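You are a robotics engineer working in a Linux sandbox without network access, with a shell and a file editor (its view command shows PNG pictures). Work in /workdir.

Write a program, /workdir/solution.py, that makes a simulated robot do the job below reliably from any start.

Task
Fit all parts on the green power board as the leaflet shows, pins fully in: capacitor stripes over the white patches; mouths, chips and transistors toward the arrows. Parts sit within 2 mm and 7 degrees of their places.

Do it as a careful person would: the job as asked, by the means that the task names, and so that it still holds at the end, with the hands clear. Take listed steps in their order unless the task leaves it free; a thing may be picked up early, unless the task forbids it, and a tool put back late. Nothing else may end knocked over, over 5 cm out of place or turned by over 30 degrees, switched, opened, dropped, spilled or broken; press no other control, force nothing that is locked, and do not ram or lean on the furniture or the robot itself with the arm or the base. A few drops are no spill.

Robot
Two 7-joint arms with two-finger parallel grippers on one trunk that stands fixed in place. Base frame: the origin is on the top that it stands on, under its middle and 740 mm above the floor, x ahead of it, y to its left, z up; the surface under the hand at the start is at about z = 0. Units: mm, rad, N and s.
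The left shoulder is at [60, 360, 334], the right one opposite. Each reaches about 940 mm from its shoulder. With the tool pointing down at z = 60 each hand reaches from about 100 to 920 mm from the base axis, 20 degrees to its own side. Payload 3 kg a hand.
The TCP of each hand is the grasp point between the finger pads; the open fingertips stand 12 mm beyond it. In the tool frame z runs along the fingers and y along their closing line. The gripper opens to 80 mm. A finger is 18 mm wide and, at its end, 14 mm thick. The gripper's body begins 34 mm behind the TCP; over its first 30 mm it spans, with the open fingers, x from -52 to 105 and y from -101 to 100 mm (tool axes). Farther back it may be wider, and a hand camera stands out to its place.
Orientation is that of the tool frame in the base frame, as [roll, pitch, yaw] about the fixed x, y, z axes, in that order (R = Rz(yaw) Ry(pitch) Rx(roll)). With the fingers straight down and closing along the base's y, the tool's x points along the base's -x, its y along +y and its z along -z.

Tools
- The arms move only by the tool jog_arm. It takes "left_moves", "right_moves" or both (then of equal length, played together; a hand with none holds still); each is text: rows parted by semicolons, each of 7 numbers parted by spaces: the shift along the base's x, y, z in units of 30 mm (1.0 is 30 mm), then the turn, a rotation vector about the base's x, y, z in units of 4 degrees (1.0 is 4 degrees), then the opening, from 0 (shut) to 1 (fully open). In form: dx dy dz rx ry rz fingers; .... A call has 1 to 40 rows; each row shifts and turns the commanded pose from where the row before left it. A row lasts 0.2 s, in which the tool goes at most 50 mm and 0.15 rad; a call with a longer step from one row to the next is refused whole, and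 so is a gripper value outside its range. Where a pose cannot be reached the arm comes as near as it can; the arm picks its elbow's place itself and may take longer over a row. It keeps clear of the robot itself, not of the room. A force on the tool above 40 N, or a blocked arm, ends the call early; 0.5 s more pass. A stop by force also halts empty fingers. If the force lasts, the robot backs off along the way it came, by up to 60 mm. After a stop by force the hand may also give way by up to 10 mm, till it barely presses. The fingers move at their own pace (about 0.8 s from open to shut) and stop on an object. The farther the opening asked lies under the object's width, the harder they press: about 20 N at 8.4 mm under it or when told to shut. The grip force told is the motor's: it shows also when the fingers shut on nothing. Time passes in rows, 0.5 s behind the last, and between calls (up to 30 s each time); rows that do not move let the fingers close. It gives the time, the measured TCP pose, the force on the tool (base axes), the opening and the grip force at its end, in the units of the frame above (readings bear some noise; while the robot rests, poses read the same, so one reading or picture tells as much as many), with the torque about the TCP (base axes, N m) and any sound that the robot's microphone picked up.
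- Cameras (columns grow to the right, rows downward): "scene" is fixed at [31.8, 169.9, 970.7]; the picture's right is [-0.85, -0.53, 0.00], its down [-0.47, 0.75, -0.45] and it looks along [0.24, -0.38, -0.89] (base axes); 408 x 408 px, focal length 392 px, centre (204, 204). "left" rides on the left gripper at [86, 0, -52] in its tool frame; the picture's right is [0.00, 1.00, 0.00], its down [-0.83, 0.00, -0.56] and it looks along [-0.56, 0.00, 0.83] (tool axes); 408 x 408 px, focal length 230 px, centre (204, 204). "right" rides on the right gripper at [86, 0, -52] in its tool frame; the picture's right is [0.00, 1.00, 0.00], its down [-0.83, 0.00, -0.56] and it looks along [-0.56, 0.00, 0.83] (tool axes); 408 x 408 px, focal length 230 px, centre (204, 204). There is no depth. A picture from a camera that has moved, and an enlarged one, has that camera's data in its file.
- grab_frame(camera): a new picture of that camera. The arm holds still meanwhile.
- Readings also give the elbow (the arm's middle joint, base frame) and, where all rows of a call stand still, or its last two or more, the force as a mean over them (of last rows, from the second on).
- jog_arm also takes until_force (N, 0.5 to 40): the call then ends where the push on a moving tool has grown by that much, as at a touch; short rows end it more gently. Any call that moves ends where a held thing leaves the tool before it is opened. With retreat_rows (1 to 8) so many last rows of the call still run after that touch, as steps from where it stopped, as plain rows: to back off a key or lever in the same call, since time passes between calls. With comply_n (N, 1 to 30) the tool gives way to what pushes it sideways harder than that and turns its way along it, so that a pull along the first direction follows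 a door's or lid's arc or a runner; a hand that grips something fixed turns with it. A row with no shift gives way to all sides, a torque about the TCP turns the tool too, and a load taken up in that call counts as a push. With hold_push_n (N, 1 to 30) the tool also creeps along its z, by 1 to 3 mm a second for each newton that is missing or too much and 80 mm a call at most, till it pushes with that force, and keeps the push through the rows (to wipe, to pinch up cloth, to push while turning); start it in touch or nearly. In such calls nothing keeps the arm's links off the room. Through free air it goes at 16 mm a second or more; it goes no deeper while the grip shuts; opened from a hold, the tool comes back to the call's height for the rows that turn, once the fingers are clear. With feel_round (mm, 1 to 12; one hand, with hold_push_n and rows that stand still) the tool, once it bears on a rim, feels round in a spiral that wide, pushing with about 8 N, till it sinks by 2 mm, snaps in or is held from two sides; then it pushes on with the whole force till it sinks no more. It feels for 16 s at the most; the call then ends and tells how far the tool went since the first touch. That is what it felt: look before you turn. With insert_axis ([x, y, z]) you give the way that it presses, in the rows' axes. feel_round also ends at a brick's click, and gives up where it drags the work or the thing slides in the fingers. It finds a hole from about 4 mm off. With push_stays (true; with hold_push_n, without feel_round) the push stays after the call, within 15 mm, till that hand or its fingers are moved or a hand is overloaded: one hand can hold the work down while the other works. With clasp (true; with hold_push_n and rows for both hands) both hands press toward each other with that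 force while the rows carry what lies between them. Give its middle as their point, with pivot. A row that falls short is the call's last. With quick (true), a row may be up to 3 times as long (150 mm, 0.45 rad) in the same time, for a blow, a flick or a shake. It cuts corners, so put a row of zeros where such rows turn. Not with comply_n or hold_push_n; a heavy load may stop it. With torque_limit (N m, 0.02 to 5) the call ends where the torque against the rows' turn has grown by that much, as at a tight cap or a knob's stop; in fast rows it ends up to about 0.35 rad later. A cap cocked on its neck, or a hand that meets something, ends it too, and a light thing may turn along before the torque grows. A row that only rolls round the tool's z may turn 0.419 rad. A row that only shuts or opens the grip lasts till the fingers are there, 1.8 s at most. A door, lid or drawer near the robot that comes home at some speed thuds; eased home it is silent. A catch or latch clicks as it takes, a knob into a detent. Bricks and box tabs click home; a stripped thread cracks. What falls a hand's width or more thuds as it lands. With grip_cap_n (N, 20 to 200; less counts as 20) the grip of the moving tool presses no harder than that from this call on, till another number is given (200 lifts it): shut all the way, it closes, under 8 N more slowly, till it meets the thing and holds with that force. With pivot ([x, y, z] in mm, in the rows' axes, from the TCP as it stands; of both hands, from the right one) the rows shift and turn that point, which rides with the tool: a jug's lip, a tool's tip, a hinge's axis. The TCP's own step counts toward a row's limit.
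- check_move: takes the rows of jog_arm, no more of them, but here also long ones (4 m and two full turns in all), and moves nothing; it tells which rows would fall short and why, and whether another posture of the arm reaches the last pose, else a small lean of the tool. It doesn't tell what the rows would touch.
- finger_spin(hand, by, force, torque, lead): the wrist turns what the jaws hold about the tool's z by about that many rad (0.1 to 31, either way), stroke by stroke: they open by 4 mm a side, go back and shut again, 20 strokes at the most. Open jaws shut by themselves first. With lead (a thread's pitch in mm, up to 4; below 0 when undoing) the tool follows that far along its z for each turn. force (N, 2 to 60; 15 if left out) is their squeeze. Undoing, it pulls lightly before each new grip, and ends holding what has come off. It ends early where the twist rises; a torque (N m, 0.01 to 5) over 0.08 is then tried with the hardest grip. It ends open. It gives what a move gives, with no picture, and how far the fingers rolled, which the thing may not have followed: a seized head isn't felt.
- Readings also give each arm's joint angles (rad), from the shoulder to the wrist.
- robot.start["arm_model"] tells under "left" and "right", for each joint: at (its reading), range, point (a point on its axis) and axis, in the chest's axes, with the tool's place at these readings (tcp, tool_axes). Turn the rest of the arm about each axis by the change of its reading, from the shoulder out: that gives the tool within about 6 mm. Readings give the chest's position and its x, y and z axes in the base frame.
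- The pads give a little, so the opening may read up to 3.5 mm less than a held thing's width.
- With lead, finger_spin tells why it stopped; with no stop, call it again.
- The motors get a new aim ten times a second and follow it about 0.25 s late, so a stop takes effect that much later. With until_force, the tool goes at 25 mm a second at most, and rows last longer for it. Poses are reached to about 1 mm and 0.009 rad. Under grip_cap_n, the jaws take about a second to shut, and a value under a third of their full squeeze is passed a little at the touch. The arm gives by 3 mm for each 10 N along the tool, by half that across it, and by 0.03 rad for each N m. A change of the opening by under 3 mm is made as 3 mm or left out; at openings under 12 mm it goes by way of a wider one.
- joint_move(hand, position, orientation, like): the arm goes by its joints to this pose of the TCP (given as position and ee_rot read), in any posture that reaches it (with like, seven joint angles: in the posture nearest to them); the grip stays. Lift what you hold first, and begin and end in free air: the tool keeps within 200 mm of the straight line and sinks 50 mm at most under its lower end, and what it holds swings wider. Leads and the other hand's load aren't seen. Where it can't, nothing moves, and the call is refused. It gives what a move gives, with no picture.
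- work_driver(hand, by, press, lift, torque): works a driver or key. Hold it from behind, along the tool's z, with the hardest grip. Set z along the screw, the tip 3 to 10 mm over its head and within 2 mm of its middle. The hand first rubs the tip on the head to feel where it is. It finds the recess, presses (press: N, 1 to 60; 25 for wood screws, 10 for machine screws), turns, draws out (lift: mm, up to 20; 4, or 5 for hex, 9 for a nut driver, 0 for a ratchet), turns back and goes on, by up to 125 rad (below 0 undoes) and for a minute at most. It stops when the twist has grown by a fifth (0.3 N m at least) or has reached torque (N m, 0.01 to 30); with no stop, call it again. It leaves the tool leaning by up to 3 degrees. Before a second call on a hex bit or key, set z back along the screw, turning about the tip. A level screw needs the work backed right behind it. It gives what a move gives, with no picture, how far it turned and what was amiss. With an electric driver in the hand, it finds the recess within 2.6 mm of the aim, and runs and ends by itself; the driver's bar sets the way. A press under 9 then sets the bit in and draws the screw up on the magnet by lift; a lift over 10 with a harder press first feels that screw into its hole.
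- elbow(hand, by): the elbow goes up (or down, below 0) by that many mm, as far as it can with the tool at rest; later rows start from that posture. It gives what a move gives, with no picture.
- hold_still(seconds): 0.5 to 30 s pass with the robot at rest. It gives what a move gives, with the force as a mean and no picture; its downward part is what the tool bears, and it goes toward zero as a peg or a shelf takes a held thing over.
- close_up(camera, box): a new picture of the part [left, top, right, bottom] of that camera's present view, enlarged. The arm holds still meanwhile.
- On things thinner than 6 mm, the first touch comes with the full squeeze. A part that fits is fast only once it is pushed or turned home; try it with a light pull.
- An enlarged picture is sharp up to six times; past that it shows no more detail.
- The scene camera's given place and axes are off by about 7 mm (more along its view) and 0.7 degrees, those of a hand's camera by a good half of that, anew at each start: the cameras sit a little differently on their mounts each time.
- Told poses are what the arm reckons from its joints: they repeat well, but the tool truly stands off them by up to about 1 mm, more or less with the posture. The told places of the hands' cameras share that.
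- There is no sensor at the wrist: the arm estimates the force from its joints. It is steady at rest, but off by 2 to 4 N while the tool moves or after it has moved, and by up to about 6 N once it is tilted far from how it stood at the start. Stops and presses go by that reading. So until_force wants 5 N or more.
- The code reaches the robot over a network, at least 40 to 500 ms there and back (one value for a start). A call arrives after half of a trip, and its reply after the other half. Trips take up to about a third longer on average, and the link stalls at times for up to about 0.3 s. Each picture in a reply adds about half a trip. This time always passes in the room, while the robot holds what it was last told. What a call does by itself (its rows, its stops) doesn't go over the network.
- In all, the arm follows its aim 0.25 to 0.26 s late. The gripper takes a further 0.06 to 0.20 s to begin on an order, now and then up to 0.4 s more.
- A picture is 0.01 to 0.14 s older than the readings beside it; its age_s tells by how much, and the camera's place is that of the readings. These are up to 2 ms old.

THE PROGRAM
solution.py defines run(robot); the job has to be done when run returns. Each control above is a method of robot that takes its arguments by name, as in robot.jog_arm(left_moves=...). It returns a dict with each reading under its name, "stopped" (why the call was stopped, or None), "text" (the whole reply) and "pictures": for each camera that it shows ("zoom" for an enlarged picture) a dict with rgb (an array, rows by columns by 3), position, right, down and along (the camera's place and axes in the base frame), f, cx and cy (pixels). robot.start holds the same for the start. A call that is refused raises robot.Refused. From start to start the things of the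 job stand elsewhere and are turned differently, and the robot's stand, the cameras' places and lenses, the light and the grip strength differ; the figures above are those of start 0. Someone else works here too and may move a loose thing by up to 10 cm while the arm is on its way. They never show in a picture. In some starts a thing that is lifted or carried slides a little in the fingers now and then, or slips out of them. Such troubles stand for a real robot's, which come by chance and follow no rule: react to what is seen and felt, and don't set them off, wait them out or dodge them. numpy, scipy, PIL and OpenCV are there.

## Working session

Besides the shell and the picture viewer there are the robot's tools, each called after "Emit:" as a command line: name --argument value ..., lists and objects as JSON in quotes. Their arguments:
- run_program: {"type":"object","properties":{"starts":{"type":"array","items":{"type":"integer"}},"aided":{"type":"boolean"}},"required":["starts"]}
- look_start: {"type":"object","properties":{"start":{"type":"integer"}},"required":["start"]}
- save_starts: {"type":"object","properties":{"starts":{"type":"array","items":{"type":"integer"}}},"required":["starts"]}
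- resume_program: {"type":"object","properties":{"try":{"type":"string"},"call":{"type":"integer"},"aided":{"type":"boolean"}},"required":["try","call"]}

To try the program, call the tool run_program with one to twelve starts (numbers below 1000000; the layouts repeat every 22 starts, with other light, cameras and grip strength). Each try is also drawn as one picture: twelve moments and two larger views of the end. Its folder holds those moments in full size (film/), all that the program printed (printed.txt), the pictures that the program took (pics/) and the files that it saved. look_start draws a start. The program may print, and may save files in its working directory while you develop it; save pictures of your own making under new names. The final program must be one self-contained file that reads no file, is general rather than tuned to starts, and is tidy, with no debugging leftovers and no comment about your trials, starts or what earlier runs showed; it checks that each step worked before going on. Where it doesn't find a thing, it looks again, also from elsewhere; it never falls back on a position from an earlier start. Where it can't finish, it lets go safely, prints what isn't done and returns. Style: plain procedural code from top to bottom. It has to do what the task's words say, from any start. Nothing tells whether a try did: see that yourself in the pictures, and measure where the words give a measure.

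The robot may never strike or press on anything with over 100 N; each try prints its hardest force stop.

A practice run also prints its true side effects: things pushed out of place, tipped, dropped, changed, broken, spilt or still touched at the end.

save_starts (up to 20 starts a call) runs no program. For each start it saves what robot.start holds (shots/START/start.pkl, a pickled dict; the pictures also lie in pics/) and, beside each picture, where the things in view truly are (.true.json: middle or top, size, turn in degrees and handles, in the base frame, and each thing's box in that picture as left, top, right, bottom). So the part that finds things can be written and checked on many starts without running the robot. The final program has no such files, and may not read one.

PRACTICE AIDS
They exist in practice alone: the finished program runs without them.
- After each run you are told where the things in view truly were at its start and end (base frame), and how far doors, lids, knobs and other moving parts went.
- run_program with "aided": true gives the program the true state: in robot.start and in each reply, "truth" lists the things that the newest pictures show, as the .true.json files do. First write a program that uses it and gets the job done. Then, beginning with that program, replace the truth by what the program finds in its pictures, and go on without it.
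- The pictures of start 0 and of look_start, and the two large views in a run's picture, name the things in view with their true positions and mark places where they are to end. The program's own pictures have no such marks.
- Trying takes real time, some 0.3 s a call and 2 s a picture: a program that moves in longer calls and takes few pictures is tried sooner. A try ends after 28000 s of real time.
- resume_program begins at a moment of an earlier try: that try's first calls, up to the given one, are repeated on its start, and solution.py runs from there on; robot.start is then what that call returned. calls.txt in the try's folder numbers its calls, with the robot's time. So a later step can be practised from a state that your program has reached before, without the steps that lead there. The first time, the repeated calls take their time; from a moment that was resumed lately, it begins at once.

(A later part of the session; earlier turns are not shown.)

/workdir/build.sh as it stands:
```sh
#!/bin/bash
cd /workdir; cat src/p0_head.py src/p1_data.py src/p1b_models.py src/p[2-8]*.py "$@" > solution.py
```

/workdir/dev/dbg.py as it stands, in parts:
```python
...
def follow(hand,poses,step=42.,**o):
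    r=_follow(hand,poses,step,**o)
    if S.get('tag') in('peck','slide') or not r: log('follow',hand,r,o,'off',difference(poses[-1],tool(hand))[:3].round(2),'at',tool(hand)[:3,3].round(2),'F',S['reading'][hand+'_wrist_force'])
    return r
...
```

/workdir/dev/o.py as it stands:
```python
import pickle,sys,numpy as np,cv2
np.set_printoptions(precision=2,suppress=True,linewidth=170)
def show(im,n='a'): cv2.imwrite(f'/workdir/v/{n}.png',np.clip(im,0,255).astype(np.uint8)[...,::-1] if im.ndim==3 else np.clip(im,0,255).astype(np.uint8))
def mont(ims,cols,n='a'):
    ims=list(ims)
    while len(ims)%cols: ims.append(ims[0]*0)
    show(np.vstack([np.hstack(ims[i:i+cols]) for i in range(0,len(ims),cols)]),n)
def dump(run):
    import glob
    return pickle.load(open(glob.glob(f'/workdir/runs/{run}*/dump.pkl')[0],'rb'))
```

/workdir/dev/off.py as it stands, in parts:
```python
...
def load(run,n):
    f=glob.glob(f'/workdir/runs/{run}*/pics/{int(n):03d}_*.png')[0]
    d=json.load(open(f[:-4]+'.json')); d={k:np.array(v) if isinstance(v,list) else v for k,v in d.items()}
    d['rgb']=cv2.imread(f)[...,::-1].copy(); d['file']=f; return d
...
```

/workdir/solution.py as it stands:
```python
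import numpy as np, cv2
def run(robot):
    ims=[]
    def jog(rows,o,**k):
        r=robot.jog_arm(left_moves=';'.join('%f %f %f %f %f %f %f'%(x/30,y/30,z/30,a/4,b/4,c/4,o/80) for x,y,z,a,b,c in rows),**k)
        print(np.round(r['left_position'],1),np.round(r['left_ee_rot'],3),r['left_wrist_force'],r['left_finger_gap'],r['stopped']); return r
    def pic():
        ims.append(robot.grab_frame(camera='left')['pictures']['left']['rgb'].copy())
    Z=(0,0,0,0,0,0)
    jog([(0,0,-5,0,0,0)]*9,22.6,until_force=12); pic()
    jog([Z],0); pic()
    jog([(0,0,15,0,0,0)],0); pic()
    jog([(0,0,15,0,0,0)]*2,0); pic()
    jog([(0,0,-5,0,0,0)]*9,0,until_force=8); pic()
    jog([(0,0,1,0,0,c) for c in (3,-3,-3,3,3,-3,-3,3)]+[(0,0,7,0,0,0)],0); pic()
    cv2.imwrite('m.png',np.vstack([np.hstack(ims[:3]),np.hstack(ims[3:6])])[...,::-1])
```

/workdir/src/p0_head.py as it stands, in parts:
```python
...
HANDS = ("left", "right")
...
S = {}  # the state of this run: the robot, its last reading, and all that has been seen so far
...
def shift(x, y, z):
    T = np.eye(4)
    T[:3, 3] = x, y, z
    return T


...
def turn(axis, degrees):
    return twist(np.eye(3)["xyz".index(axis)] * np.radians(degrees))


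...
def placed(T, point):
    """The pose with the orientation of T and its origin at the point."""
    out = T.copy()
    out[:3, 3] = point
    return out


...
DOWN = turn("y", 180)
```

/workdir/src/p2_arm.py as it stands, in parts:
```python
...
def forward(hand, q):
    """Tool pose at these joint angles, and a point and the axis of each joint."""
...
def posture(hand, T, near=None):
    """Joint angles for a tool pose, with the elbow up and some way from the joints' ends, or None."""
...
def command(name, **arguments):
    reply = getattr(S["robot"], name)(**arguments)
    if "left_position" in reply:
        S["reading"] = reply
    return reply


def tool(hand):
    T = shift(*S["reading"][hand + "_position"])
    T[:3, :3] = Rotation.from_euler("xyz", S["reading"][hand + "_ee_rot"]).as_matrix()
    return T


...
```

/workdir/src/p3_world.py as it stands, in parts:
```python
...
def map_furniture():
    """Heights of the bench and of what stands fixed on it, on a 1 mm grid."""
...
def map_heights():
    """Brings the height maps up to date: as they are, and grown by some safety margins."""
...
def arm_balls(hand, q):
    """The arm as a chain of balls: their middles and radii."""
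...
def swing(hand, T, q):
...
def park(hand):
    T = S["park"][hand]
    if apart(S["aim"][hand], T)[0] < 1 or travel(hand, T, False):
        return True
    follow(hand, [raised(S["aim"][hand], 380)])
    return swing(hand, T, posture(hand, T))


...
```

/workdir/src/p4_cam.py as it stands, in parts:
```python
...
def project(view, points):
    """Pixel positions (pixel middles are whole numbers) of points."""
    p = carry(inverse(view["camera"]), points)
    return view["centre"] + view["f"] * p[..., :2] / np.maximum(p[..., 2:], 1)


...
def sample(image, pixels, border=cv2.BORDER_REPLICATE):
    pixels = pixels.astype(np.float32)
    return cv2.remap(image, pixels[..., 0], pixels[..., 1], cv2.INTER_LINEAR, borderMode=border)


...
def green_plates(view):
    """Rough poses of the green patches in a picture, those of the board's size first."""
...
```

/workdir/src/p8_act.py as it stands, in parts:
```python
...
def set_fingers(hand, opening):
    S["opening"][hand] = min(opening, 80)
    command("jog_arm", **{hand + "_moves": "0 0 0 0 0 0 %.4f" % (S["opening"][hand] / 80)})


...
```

View /workdir/v/a.png

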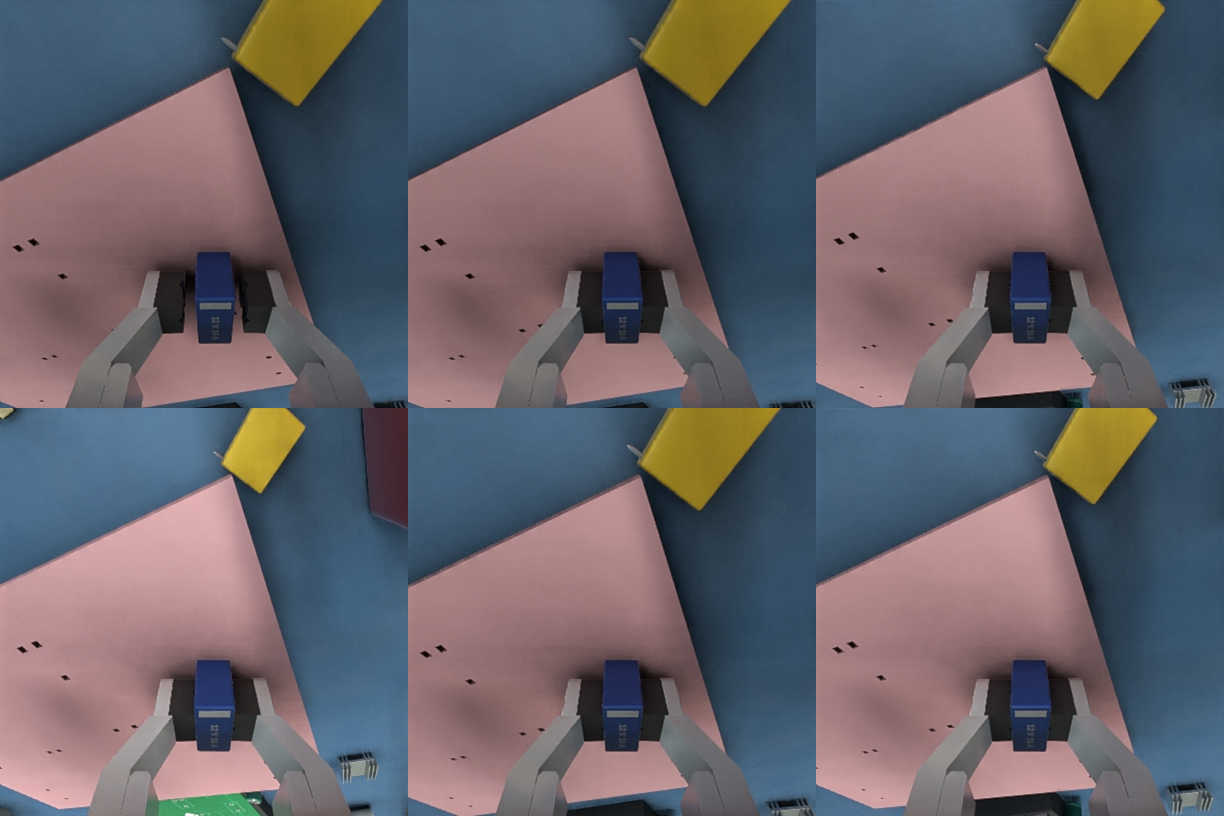

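```bash
cd /workdir && python3 - <<'EOF'
import json,glob,collections
for s in range(22):
    seen={}
    for f in glob.glob(f'/workdir/shots/{s}/**/*.true.json',recursive=True):
        j=json.load(open(f)); 
        for t in (j if isinstance(j,list) else j.get('things',[])): seen[str(t.get('centre'))]=t
    L=list(seen.values())
    up=[(t['name'].split()[-2][:5]+t['name'].split()[-1][:3],int(t['centre'][0]),int(t['centre'][1]),t.get('tilt'),t['foot_top_z'][0]) for t in L if (t.get('tilt') or 0)<25 and t['foot_top_z'][0]>1]
    print(s,len(L),up)
EOF
```

```text
0 16 []
1 16 []
2 16 []
3 16 []
4 16 [('fusehol', 265, -494, 0, 4.0), ('bluerel', 446, 174, 0, 4.0)]
5 16 [('greenter', 276, -229, 0, 4.0), ('smallcap', 405, -323, 0, 4.0), ('ringcho', 284, -339, 4, 2.0)]
6 16 []
7 16 []
8 16 []
9 16 []
10 16 [('bluerel', 381, -60, 2, 3.0), ('orangter', 396, -502, 0, 3.0)]
11 16 []
12 16 []
13 16 [('greenter', 266, 170, 1, 4.0), ('largetra', 260, -207, 3, 2.0)]
14 16 [('drumind', 318, -426, 0, 4.0), ('largetra', 451, -636, 0, 3.0)]
15 16 []
16 16 [('fusehol', 257, -155, 0, 3.0), ('smallcap', 302, 320, 0, 4.0)]
17 16 []
18 16 [('ringcho', 225, 144, 1, 3.0)]
19 16 []
20 16 [('largecap', 264, 329, 0, 4.0)]
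21 16 []
```

```bash
cd /workdir && cat > dev/x1.py <<'EOF'
SILK=np.ones(3)
def restore(robot,run):
    import glob
    D=_pk.load(open(glob.glob(f'/workdir/runs/{run}*/dump.pkl')[0],'rb'))
    S.update(D['S']); S.update({"robot": robot, "reading": robot.start, "working": "right", "fitted": [], "seen": [], 'calls':0})
    S.update(held={hand: None for hand in HANDS}, aim={hand: tool(hand) for hand in HANDS}, opening={hand: gap(hand) for hand in HANDS})
    map_furniture(); map_heights()
def say(t,h): print(t,tool(h)[:3,3].round(1),S['reading'][h+'_wrist_force'],gap(h),(S['reading'].get('stopped') or '')[:60])
def run(robot):
    restore(robot,'013_start4'); ims=[]
    def pic(h='left'): ims.append(robot.grab_frame(camera=h)['pictures'][h]['rgb'].copy())
    def dz(h,z,**k): follow(h,[shift(0,0,z)@S['aim'][h]],**k); say('dz%s'%z,h)
    dz('left',-45,step=5); set_fingers('left',0)
    T=placed(turn('z',-90)@turn('y',30)@DOWN,[330,70,8+15])
    set_fingers('right',0)
    print(swing('right',shift(0,0,60)@T,posture('right',T)))
    dz('right',-55,step=8); dz('right',-5,step=2); dz('right',-3,step=1)
    for i in range(6): dz('left',3,step=1); say('   r','right')
    pic(); dz('left',20,step=5); pic()
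    dz('right',60,step=10); park('right')
    follow('left',[shift(-60,-20,0)@S['aim']['left']]); dz('left',-28,step=5)
    for i in range(6): dz('left',-2,step=1)
    pic(); dz('left',25,step=5); pic()
    r=robot.check_move(right_moves='-5.7 25.6 -5 0 0 0 0; 0 0 -4 0 0 0 0'); print(r['text'])
    r=robot.check_move(right_moves='-5 25.6 0 0 0 22 0; 0 0 -5 0 0 0 0; 0 0 -4 0 0 0 0'); print(r['text'])
    cv2.imwrite('m.png',np.hstack(ims)[...,::-1])
EOF
./build.sh dev/dbg.py dev/x1.py
```

```text
(no output)
```

Emit:
resume_program --try "013_start4" --call 49

```text
start 4: the program ran to its end; ended at 171 s after 31 calls; force stops 0; side effects: pb relay0 is still touched; picture: runs/015_start4/film.png
truly, at the start (base frame, mm): fuse holder middle [265.0, -494.0, 15.0], turned 112.0 degrees; yellow film capacitor middle [168.0, -129.0, 6.0], turned -38.0 degrees; yellow film capacitor middle [496.0, 246.0, 6.0], turned 34.0 degrees; blue relay middle [446.0, 174.0, 17.0], turned -113.0 degrees; green terminal middle [330.0, 271.0, 7.0], turned -14.0 degrees; orange terminal middle [312.0, -306.0, 7.0], turned 179.0 degrees; drum inductor middle [445.0, -184.0, 9.0], turned -166.0 degrees; drum inductor middle [605.0, -396.0, 9.0], turned -1.0 degrees; small capacitor middle [480.0, -559.0, 8.0], turned 14.0 degrees; small capacitor middle [136.0, 227.0, 8.0], turned -82.0 degrees; small capacitor middle [145.0, 82.0, 8.0], turned 7.0 degrees; ring choke middle [139.0, 149.0, 17.0], turned 88.0 degrees; large transformer middle [489.0, -283.0, 18.0], turned 152.0 degrees; red control card middle [320.0, -531.0, 10.0], turned -76.0 degrees; large capacitor middle [267.0, 11.0, 20.0], turned 73.0 degrees; large capacitor middle [503.0, -220.0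, 13.0], turned -77.0 degrees
truly, at the end (base frame, mm): fuse holder middle [265.0, -494.0, 15.0], turned 112.0 degrees; yellow film capacitor middle [168.0, -129.0, 6.0], turned -38.0 degrees; blue relay middle [386.0, 155.0, 40.0], turned -113.0 degrees; orange terminal middle [312.0, -306.0, 7.0], turned 179.0 degrees; drum inductor middle [445.0, -184.0, 9.0], turned -166.0 degrees; drum inductor middle [605.0, -396.0, 9.0], turned -1.0 degrees; small capacitor middle [480.0, -559.0, 8.0], turned 14.0 degrees; small capacitor middle [136.0, 227.0, 8.0], turned -82.0 degrees; small capacitor middle [145.0, 82.0, 8.0], turned 7.0 degrees; ring choke middle [139.0, 149.0, 17.0], turned 88.0 degrees; large transformer middle [489.0, -283.0, 18.0], turned 152.0 degrees; red control card middle [320.0, -531.0, 10.0], turned -76.0 degrees; large capacitor middle [267.0, 11.0, 20.0], turned 74.0 degrees; large capacitor middle [503.0, -220.0, 13.0], turned -77.0 degrees; heat sink middle [513.0, -74.0, 7.0], turned 175.0 degrees; heat sink middle [180.0, -280.0, 7.0], turned -51.0 degrees
dz-45 [445.  173.1  22.7] [-1.6, -0.4, 2.8] 22.8 
False
dz-55 [ 350.3 -543.8  274.6] [2.0, -1.5, 2.7] 0.0 
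dz-5 [ 350.4 -543.9  269.6] [1.0, -0.4, 1.5] 0.0 
dz-3 [ 350.7 -544.   266.1] [1.1, 0.0, 1.4] 0.0 
dz3 [444.8 173.4  24.4] [-1.7, -0.6, -1.2] 12.5 
   r [ 350.7 -544.   266.1] [0.9, 0.0, 1.3] 0.0 
dz3 [444.9 173.6  28. ] [-1.3, -0.9, -2.7] 12.5 
   r [ 350.7 -544.   266.1] [0.9, 0.0, 1.4] 0.0 
dz3 [445.1 173.6  30.3] [-1.2, -0.6, -3.1] 12.5 
   r [ 350.7 -544.   266.1] [0.9, 0.0, 1.3] 0.0 
dz3 [444.2 173.5  34. ] [-1.2, 0.1, -2.7] 12.5 
   r [ 350.7 -544.   266.1] [0.9, 0.0, 1.3] 0.0 
dz3 [445.  173.8  37. ] [-1.1, 0.6, -3.1] 12.5 
   r [ 350.7 -544.   266.1] [0.9, 0.0, 1.3] 0.0 
dz3 [445.1 174.3  40.7] [-1.2, 0.8, -2.9] 12.5 
   r [ 350.6 -544.   266.1] [0.9, 0.0, 1.3] 0.0 
dz20 [444.9 173.9  60.7] [-0.3, 0.7, -5.0] 12.5 
dz60 [ 349.5 -543.8  327.3] [0.9, -0.8, 0.2] 0.0 
dz-28 [385.1 153.4  33.6] [0.7, 1.9, 1.6] 12.5 
dz-2 [384.9 153.4  31.2] [0.3, 0.4, 0.9] 12.5 
dz-2 [384.6 153.7  29.2] [0.4, 0.6, 0.1] 12.5 
dz-2 [384.7 153.8  27.3] [0.2, 0.4, 0.6] 12.5 
dz-2 [385.  153.5  25.2] [0.2, 0.3, 0.8] 12.5 
dz-2 [385.  153.4  23.7] [-1.0, 0.0, 4.5] 12.5 
dz-2 [384.9 153.4  23.7] [-1.9, 1.2, 8.1] 12.5 
dz25 [385.3 154.3  45.5] [-0.5, 0.7, -4.9] 12.5 
right hand would fall short: row 1, 2 (row 1: the arm would meet the other arm; short by 241.0 mm and 0.0 rad; no clear posture reaches the last pose from here)
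right hand would fall short: row 1, 2, 3 (row 1: the arm would meet the other arm; short by 157.0 mm and 0.297 rad; no clear posture reaches the last pose from here; it does with the tool turned by [-0.192, -0.175, 0.0] rad about the base axes)
```

```bash
cd /workdir && grep REFUSED runs/015_start4/log.txt; python3 - <<'EOF'
exec(open('/workdir/dev/load.py').read())
def dev(h,a,b):
    P=np.array([forward(h,q)[0][:3,3] for q in np.linspace(a,b,30)]); d=P[-1]-P[0]
    t=np.clip((P-P[0])@d/(d@d),0,1); return np.linalg.norm(P-P[0]-t[:,None]*d,axis=1).max(), min(P[0,2],P[-1,2])-P[:,2].min()
def clr(h,q,o):
    m,r=arm_balls(h,q); n,s=arm_balls(OTHER[h],o); d=np.linalg.norm(m[:,None]-n,axis=2)-r[:,None]-s; return round(d.min()),np.unravel_index(d.argmin(),d.shape)
for r in ('013_start4','013_start15'):
    D=dump(r); S.update(D['S']); seen=set()
    for e in D['ev']:
        if e[0]=='refused':
            k=e[1]; h=k['hand']; key=(h,tuple(np.round(k['position'],-1)))
            if key in seen: continue
            seen.add(key); c=clr(h,np.array(k['like']),e[2][OTHER[h]])
            print(h,np.round(k['position']),'dev %.0f sink %.0f'%dev(h,e[2][h],np.array(k['like'])),c[0],int(c[1][0]),int(c[1][1]))
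EOF
```

```text
   3   131  REFUSED joint_move right [330.  70.  83.] [ 3.14 -0.52  1.57] [ 0.1   0.84  0.91  2.45  0.68 -0.37  1.56] it found no way there; nothing moved
left [  79. -139.  326.] dev 155 sink 0 18 11 1
left [  79. -139.  340.] dev 155 sink 0 24 11 2
left [ 149. -180.  313.] dev 159 sink 0 25 11 1
right [193. 219. 260.] dev 154 sink 0 22 13 1
right [148. 225.  59.] dev 253 sink 0 22 11 0
right [148. 225. 130.] dev 241 sink 0 29 9 1
right [161. 230.  57.] dev 252 sink 0 32 12 0
right [161. 230. 130.] dev 240 sink 0 40 12 0
right [161. 230. 190.] dev 233 sink 0 14 13 1
right [161. 230. 260.] dev 228 sink 0 -3 12 1
right [161. 230. 340.] dev 226 sink 0 9 12 1
right [ 320. -525.  130.] dev 32 sink 0 510 1 1
left [ 233. -299.  163.] dev 220 sink 0 34 13 1
left [ 184. -276.   59.] dev 225 sink 0 21 9 1
left [ 184. -276.  130.] dev 211 sink 0 11 9 1
left [ 184. -276.  190.] dev 202 sink 0 18 10 1
left [ 184. -276.  260.] dev 195 sink 0 12 11 1
left [ 184. -276.  340.] dev 191 sink 0 15 14 1
left [ 190. -276.   59.] dev 223 sink 0 45 9 1
left [ 190. -276.  130.] dev 209 sink 0 34 9 1
left [ 190. -276.  190.] dev 200 sink 0 32 12 1
left [ 190. -276.  260.] dev 194 sink 0 16 12 1
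left [ 190. -276.  340.] dev 190 sink 0 22 14 1
left [ 205. -259.  130.] dev 194 sink 0 42 13 1
left [ 205. -258.  130.] dev 194 sink 0 42 13 1
left [320. 430. 330.] dev 283 sink 254 439 4 4
right [372. 203.  73.] dev 27 sink 4 91 9 1
right [372. 203. 130.] dev 32 sink 20 78 9 11
right [372. 203. 190.] dev 34 sink 24 60 9 11
right [372. 203. 260.] dev 36 sink 22 34 12 11
left [344.  32. 130.] dev 19 sink 1 301 9 12
left [344.  32. 190.] dev 15 sink 12 279 11 12
```

```bash
cd /workdir && python3 - <<'EOF'
import json,glob,pickle,numpy as np
rows=[]
for s in range(22):
    seen={}
    for f in glob.glob(f'/workdir/shots/{s}/**/*.true.json',recursive=True):
        j=json.load(open(f)); 
        for t in (j if isinstance(j,list) else j.get('things',[])): seen[str(t.get('centre'))]=t
    out=[]
    for t in seen.values():
        x,y,z=t['centre']; d=min(np.hypot(x-60,y-360),np.hypot(x-60,y+360)); m=np.hypot(x+60,y)
        far=min(np.hypot(x-60,y-360),np.hypot(x-60,y+360))
        if d<215 or m<215 or far>680: out.append('%s(%d,%d) b%d m%d'%(t['name'].split()[-2][:4]+t['name'].split()[-1][:3],x,y,d,m))
    P=np.array([t['centre'] for t in seen.values()])
    print(s,'x',int(P[:,0].min()),int(P[:,0].max()),'y',int(P[:,1].min()),int(P[:,1].max()),' '.join(out))
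EOF
```

```text
0 x 88 540 y -791 80 filmcap(88,-196) b166 m245 oranter(222,-332) b164 m435 drumind(184,-426) b140 m490 smalcap(183,-217) b188 m325
1 x 149 640 y -443 370 bluerel(158,225) b166 m313
2 x 85 511 y -611 275 filmcap(145,-248) b140 m321 bluerel(95,-92) b270 m180 smalcap(85,54) b307 m154 smalcap(184,275) b150 m367
3 x 158 571 y -641 184 fusehol(204,-272) b168 m379 drumind(158,-473) b149 m520 largtra(197,-352) b137 m435
4 x 136 605 y -559 271 smalcap(136,227) b153 m299
5 x 136 492 y -987 -22 
6 x 106 534 y -656 86 filmcap(141,49) b321 m206 greeter(106,-118) b246 m203 largtra(213,-489) b200 m560
7 x 91 516 y -592 228 greeter(91,99) b262 m180 largcap(146,228) b157 m307
8 x 83 592 y -677 189 greeter(176,189) b206 m302 oranter(170,-265) b145 m350 smalcap(83,-78) b282 m162 largcap(226,-278) b185 m398
9 x 142 621 y -390 496 bluerel(142,462) b130 m504 smalcap(187,219) b189 m330 smalcap(210,338) b151 m432
10 x 122 527 y -502 47 filmcap(156,-225) b165 m311 greeter(122,-105) b262 m210 largtra(182,-409) b131 m475 largcap(176,-188) b207 m301 largcap(187,-235) b178 m340
11 x 93 582 y -643 134 filmcap(147,-250) b140 m324 greeter(93,108) b254 m187 oranter(196,-351) b136 m434 drumind(223,-374) b163 m469 ringcho(176,-182) b212 m298
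12 x 79 570 y -292 332 greeter(203,265) b171 m373 drumind(79,-232) b129 m270 largtra(187,-205) b200 m320
13 x 63 523 y -475 228 filmcap(148,228) b158 m308 bluerel(96,27) b334 m158 smalcap(63,136) b224 m183
14 x 73 516 y -715 -59 filmcap(120,-154) b214 m236 smalcap(151,-182) b199 m278 largcap(73,-112) b248 m173
15 x 132 529 y -491 415 smalcap(132,31) b336 m194 contcar(193,-379) b134 m455 largcap(201,302) b152 m399
16 x 129 529 y -355 382 filmcap(213,382) b154 m469 oranter(143,6) b363 m203 drumind(129,-64) b303 m199 smalcap(193,200) b208 m322
17 x 106 611 y -189 344 largtra(106,-48) b315 m172
18 x 104 575 y -469 251 fusehol(104,-248) b120 m297 drumind(219,-469) b192 m545
19 x 41 549 y -598 232 greeter(77,171) b189 m219 smalcap(231,232) b213 m372 ringcho(117,-107) b259 m206 largtra(41,-194) b167 m218 contcar(140,-216) b164 m294 heatsin(110,86) b278 m190
20 x 144 539 y -444 351 filmcap(144,252) b136 m324 smalcap(218,351) b158 m447 smalcap(171,196) b198 m302 largcap(264,329) b206 m461
21 x -30 482 y -453 443 oranter(134,-61) b308 m203 smalcap(71,148) b212 m197 ringcho(105,58) b305 m174 largcap(-30,126) b250 m129
```

```bash
cd /workdir && python3 - <<'EOF'
exec(open('/workdir/dev/load.py').read())
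ims=[]
for s in range(22):
    st=pickle.load(open(f'shots/{s}/start.pkl','rb')); p=st['pictures']['scene']
    C=shift(*p['position']); C[:3,:3]=np.array([p['right'],p['down'],p['along']]).T
    v=dict(rgb=p['rgb'].astype(np.float32),camera=C,f=p['f'],centre=np.array([p['cx'],p['cy']])-.5)
    g=green_plates(v)
    print(s,[T[:2,3].round() for T in g],np.round(st['left_position']),np.round(st['right_position']))
    x,y=np.meshgrid(np.arange(800,-200,-5.),np.arange(700,-1100,-5.),indexing='ij')
    im=sample(v['rgb'],project(v,np.stack([x,y,0*x],-1)),cv2.BORDER_CONSTANT); im=(255*(im/255)**.7).astype(np.uint8).copy()
    for yy in(360,-360): cv2.circle(im,(int((700-yy)/5),148),14,(255,255,0))
    cv2.putText(im,str(s),(2,18),0,.6,(255,255,0)); ims.append(im)
mont([ims[i] for i in (0,5,14,9,21,17,8,11,19)],3)
EOF
```

```text
0 [array([ 339., -334.])] [548. -48. 352.] [  69. -780.  244.]
1 [array([321., -40.])] [560. 125. 330.] [ 523. -299.  261.]
2 [array([ 318., -150.])] [ 549. -107.  293.] [ 381. -553.  269.]
3 [array([ 320., -244.])] [632. -21. 260.] [ 445. -378.  295.]
4 [array([ 314., -138.])] [553. -82. 312.] [ 388. -548.  283.]
5 [array([ 323., -531.])] [484. -32. 269.] [  69. -780.  337.]
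6 [array([ 310., -239.])] [546. -75. 344.] [ 323. -497.  301.]
7 [array([ 310., -146.]), array([ 827., -502.])] [ 550. -106.  331.] [ 367. -510.  288.]
8 [array([ 316., -247.])] [485.  -4. 273.] [ 366. -421.  340.]
9 [array([301.,  69.])] [575. 197. 243.] [ 467. -225.  350.]
10 [array([ 310., -228.])] [ 551. -101.  292.] [ 377. -556.  313.]
11 [array([ 325., -257.])] [ 588. -101.  261.] [ 363. -527.  258.]
12 [array([330., -65.])] [646. 237. 275.] [ 637. -281.  340.]
13 [array([315., -37.])] [566. 172. 278.] [ 524. -268.  326.]
14 [array([ 329., -220.])] [ 598. -104.  290.] [ 370. -464.  328.]
15 [array([324., -30.])] [611. 142. 277.] [ 536. -350.  322.]
16 [array([318.,  66.])] [505. 229. 346.] [ 507. -245.  333.]
17 [array([322.,  57.]), array([665., -98.])] [491. 294. 333.] [ 603. -228.  340.]
18 [array([300., -43.])] [562. 165. 336.] [ 483. -264.  266.]
19 [array([ 264., -199.]), array([ 603., -607.])] [596. -43. 264.] [ 384. -551.  259.]
20 [array([313., -23.])] [538. 201. 281.] [ 608. -308.  261.]
21 [array([285., -57.]), array([ 702., -501.])] [660. 118. 352.] [ 420. -396.  309.]
```

View /workdir/v/a.png

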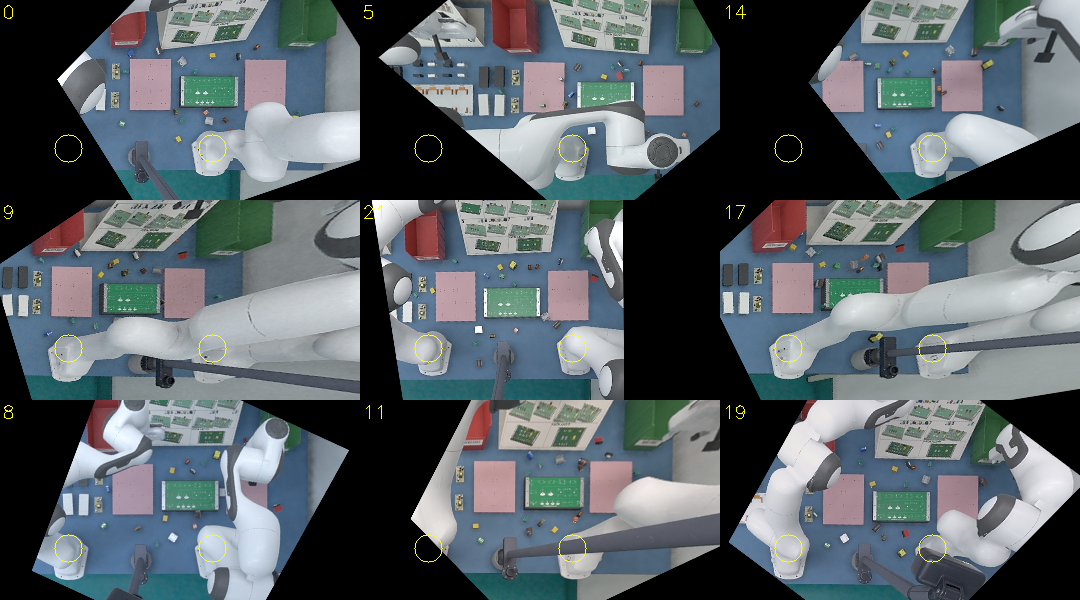

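```bash
cd /workdir && python3 - <<'EOF'
exec(open('/workdir/dev/load.py').read())
D=dump('013_start4'); S.update(D['S'])
print(S['arms']['right']['range'].T); T,p,a=forward('right',np.array([0,0,0,1.57,0,1.57,0.])); print(p.round(),a.round(2),T.round(2))
for r in (120,150,180,210,240):
  for lean in (-25,-15,15,25,35,45,55):
    # tool points toward own base
    T=placed(turn('z',0 if lean>0 else 180)@turn('y',lean)@DOWN,[60+r,-360,14])
    q=posture('right',T); q2=posture('right',T,[0,.3,0,2.8,0,1.5,0 if lean<0 else -3.1])
    print(r,lean,q,q2 if q is None else '')
EOF
```

```text
[[-2.86 -1.73 -2.86  0.1  -2.86 -0.58 -3.65]
 [ 2.86  1.73  2.86  3.04  2.86  3.12  2.08]]
[[  60. -360.  334.]
 [  60. -360.  334.]
 [  60. -360.  650.]
 [ 143. -360.  650.]
 [ 527. -360.  733.]
 [ 527. -360.  733.]
 [ 615. -360.  626.]] [[ 0.  0.  1.]
 [-0.  1.  0.]
 [-0.  0.  1.]
 [-0.  1.  0.]
 [ 1.  0.  0.]
 [-0.  1. -0.]
 [ 0. -0. -1.]] [[  -1.     -0.      0.    614.84]
 [  -0.      1.     -0.   -359.74]
 [  -0.     -0.     -1.    526.32]
 [   0.      0.      0.      1.  ]]
120 -25 None None
120 -15 [ 0.25  0.42 -0.6   2.98 -1.97 -0.16 -1.52] 
120 15 [ 0.25  0.42 -0.6   2.98 -1.97 -0.16  1.62] 
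120 25 None None
120 35 [-1.71  0.84  1.05  2.98 -1.29  1.1   0.83] 
120 45 [ 0.    0.29 -0.    2.98  0.    0.66 -0.  ] 
120 55 [-0.    0.39  0.    2.86 -0.    0.86  0.  ] 
150 -25 None None
150 -15 [ 0.78  0.68 -0.97  2.93 -1.72 -0.52 -1.63] 
150 15 [ 0.78  0.68 -0.97  2.93 -1.72 -0.52  1.52] 
150 25 None None
150 35 [ 0.99  0.35 -0.72  2.98  0.65  0.62 -0.44] 
150 45 [-0.    0.31  0.    2.89 -0.    0.73  0.  ] 
150 55 [-0.    0.41 -0.    2.77 -0.    0.92  0.  ] 
180 -25 [-1.19  0.38  0.84  2.98 -0.92  0.54 -2.53] 
180 -15 None None
180 15 None None
180 25 [-1.19  0.38  0.84  2.98 -0.92  0.53  0.61] 
180 35 [-0.    0.25  0.    2.93 -0.    0.58  0.  ] 
180 45 [-0.    0.33 -0.    2.81 -0.    0.79 -0.  ] 
180 55 [-0.    0.43 -0.    2.69 -0.    0.98 -0.  ] 
210 -25 [ 0.    0.21 -0.    2.96  0.    0.4  -3.14] 
210 -15 [-1.01  0.32  0.65  2.98 -1.06  0.32 -2.42] 
210 15 [-1.    0.32  0.65  2.98 -1.06  0.32  0.72] 
210 25 [-0.    0.22 -0.    2.96 -0.    0.4  -0.  ] 
210 35 [-0.    0.27 -0.    2.84 -0.    0.63 -0.  ] 
210 45 [-0.    0.36 -0.    2.72 -0.    0.85 -0.  ] 
210 55 [-0.    0.46 -0.    2.6  -0.    1.04 -0.  ] 
240 -25 [ 0.    0.24 -0.    2.88  0.    0.46 -3.14] 
240 -15 [-0.22  0.22  0.14  2.98 -0.25  0.21 -2.97] 
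240 15 [-0.21  0.22  0.13  2.98 -0.24  0.21  0.16] 
240 25 [-0.    0.24 -0.    2.88 -0.    0.46 -0.  ] 
240 35 [-0.    0.31 -0.    2.76 -0.    0.69 -0.  ] 
240 45 [-0.    0.39 -0.    2.63 -0.    0.9  -0.  ] 
240 55 [-0.    0.49 -0.    2.5  -0.    1.1  -0.  ] 
```

```bash
cd /workdir && cat > dev/v1.py <<'EOF'
exec(open('/workdir/dev/load.py').read())
def crop(D,n,c,rad,sz=400,gam=.7):
    p=D['pics'][n]; s=sz/(2*rad); A=np.array([[s,0,sz/2-s*c[0]],[0,s,sz/2-s*c[1]]]); im=cv2.warpAffine(p['rgb'],A,(sz,sz),flags=cv2.INTER_CUBIC); return (255*(im/255.)**gam).astype(np.uint8)
A=dump('013_start4');B=dump('013_start15')
mont([crop(A,121,(204,212),105),crop(B,78,(203,200),105),crop(B,82,(204,185),90),crop(B,69,(208,220),100),crop(B,56,(204,200),105),crop(B,85,(204,204),105)],3)
EOF
python3 dev/v1.py
```

```text
(no output)
```

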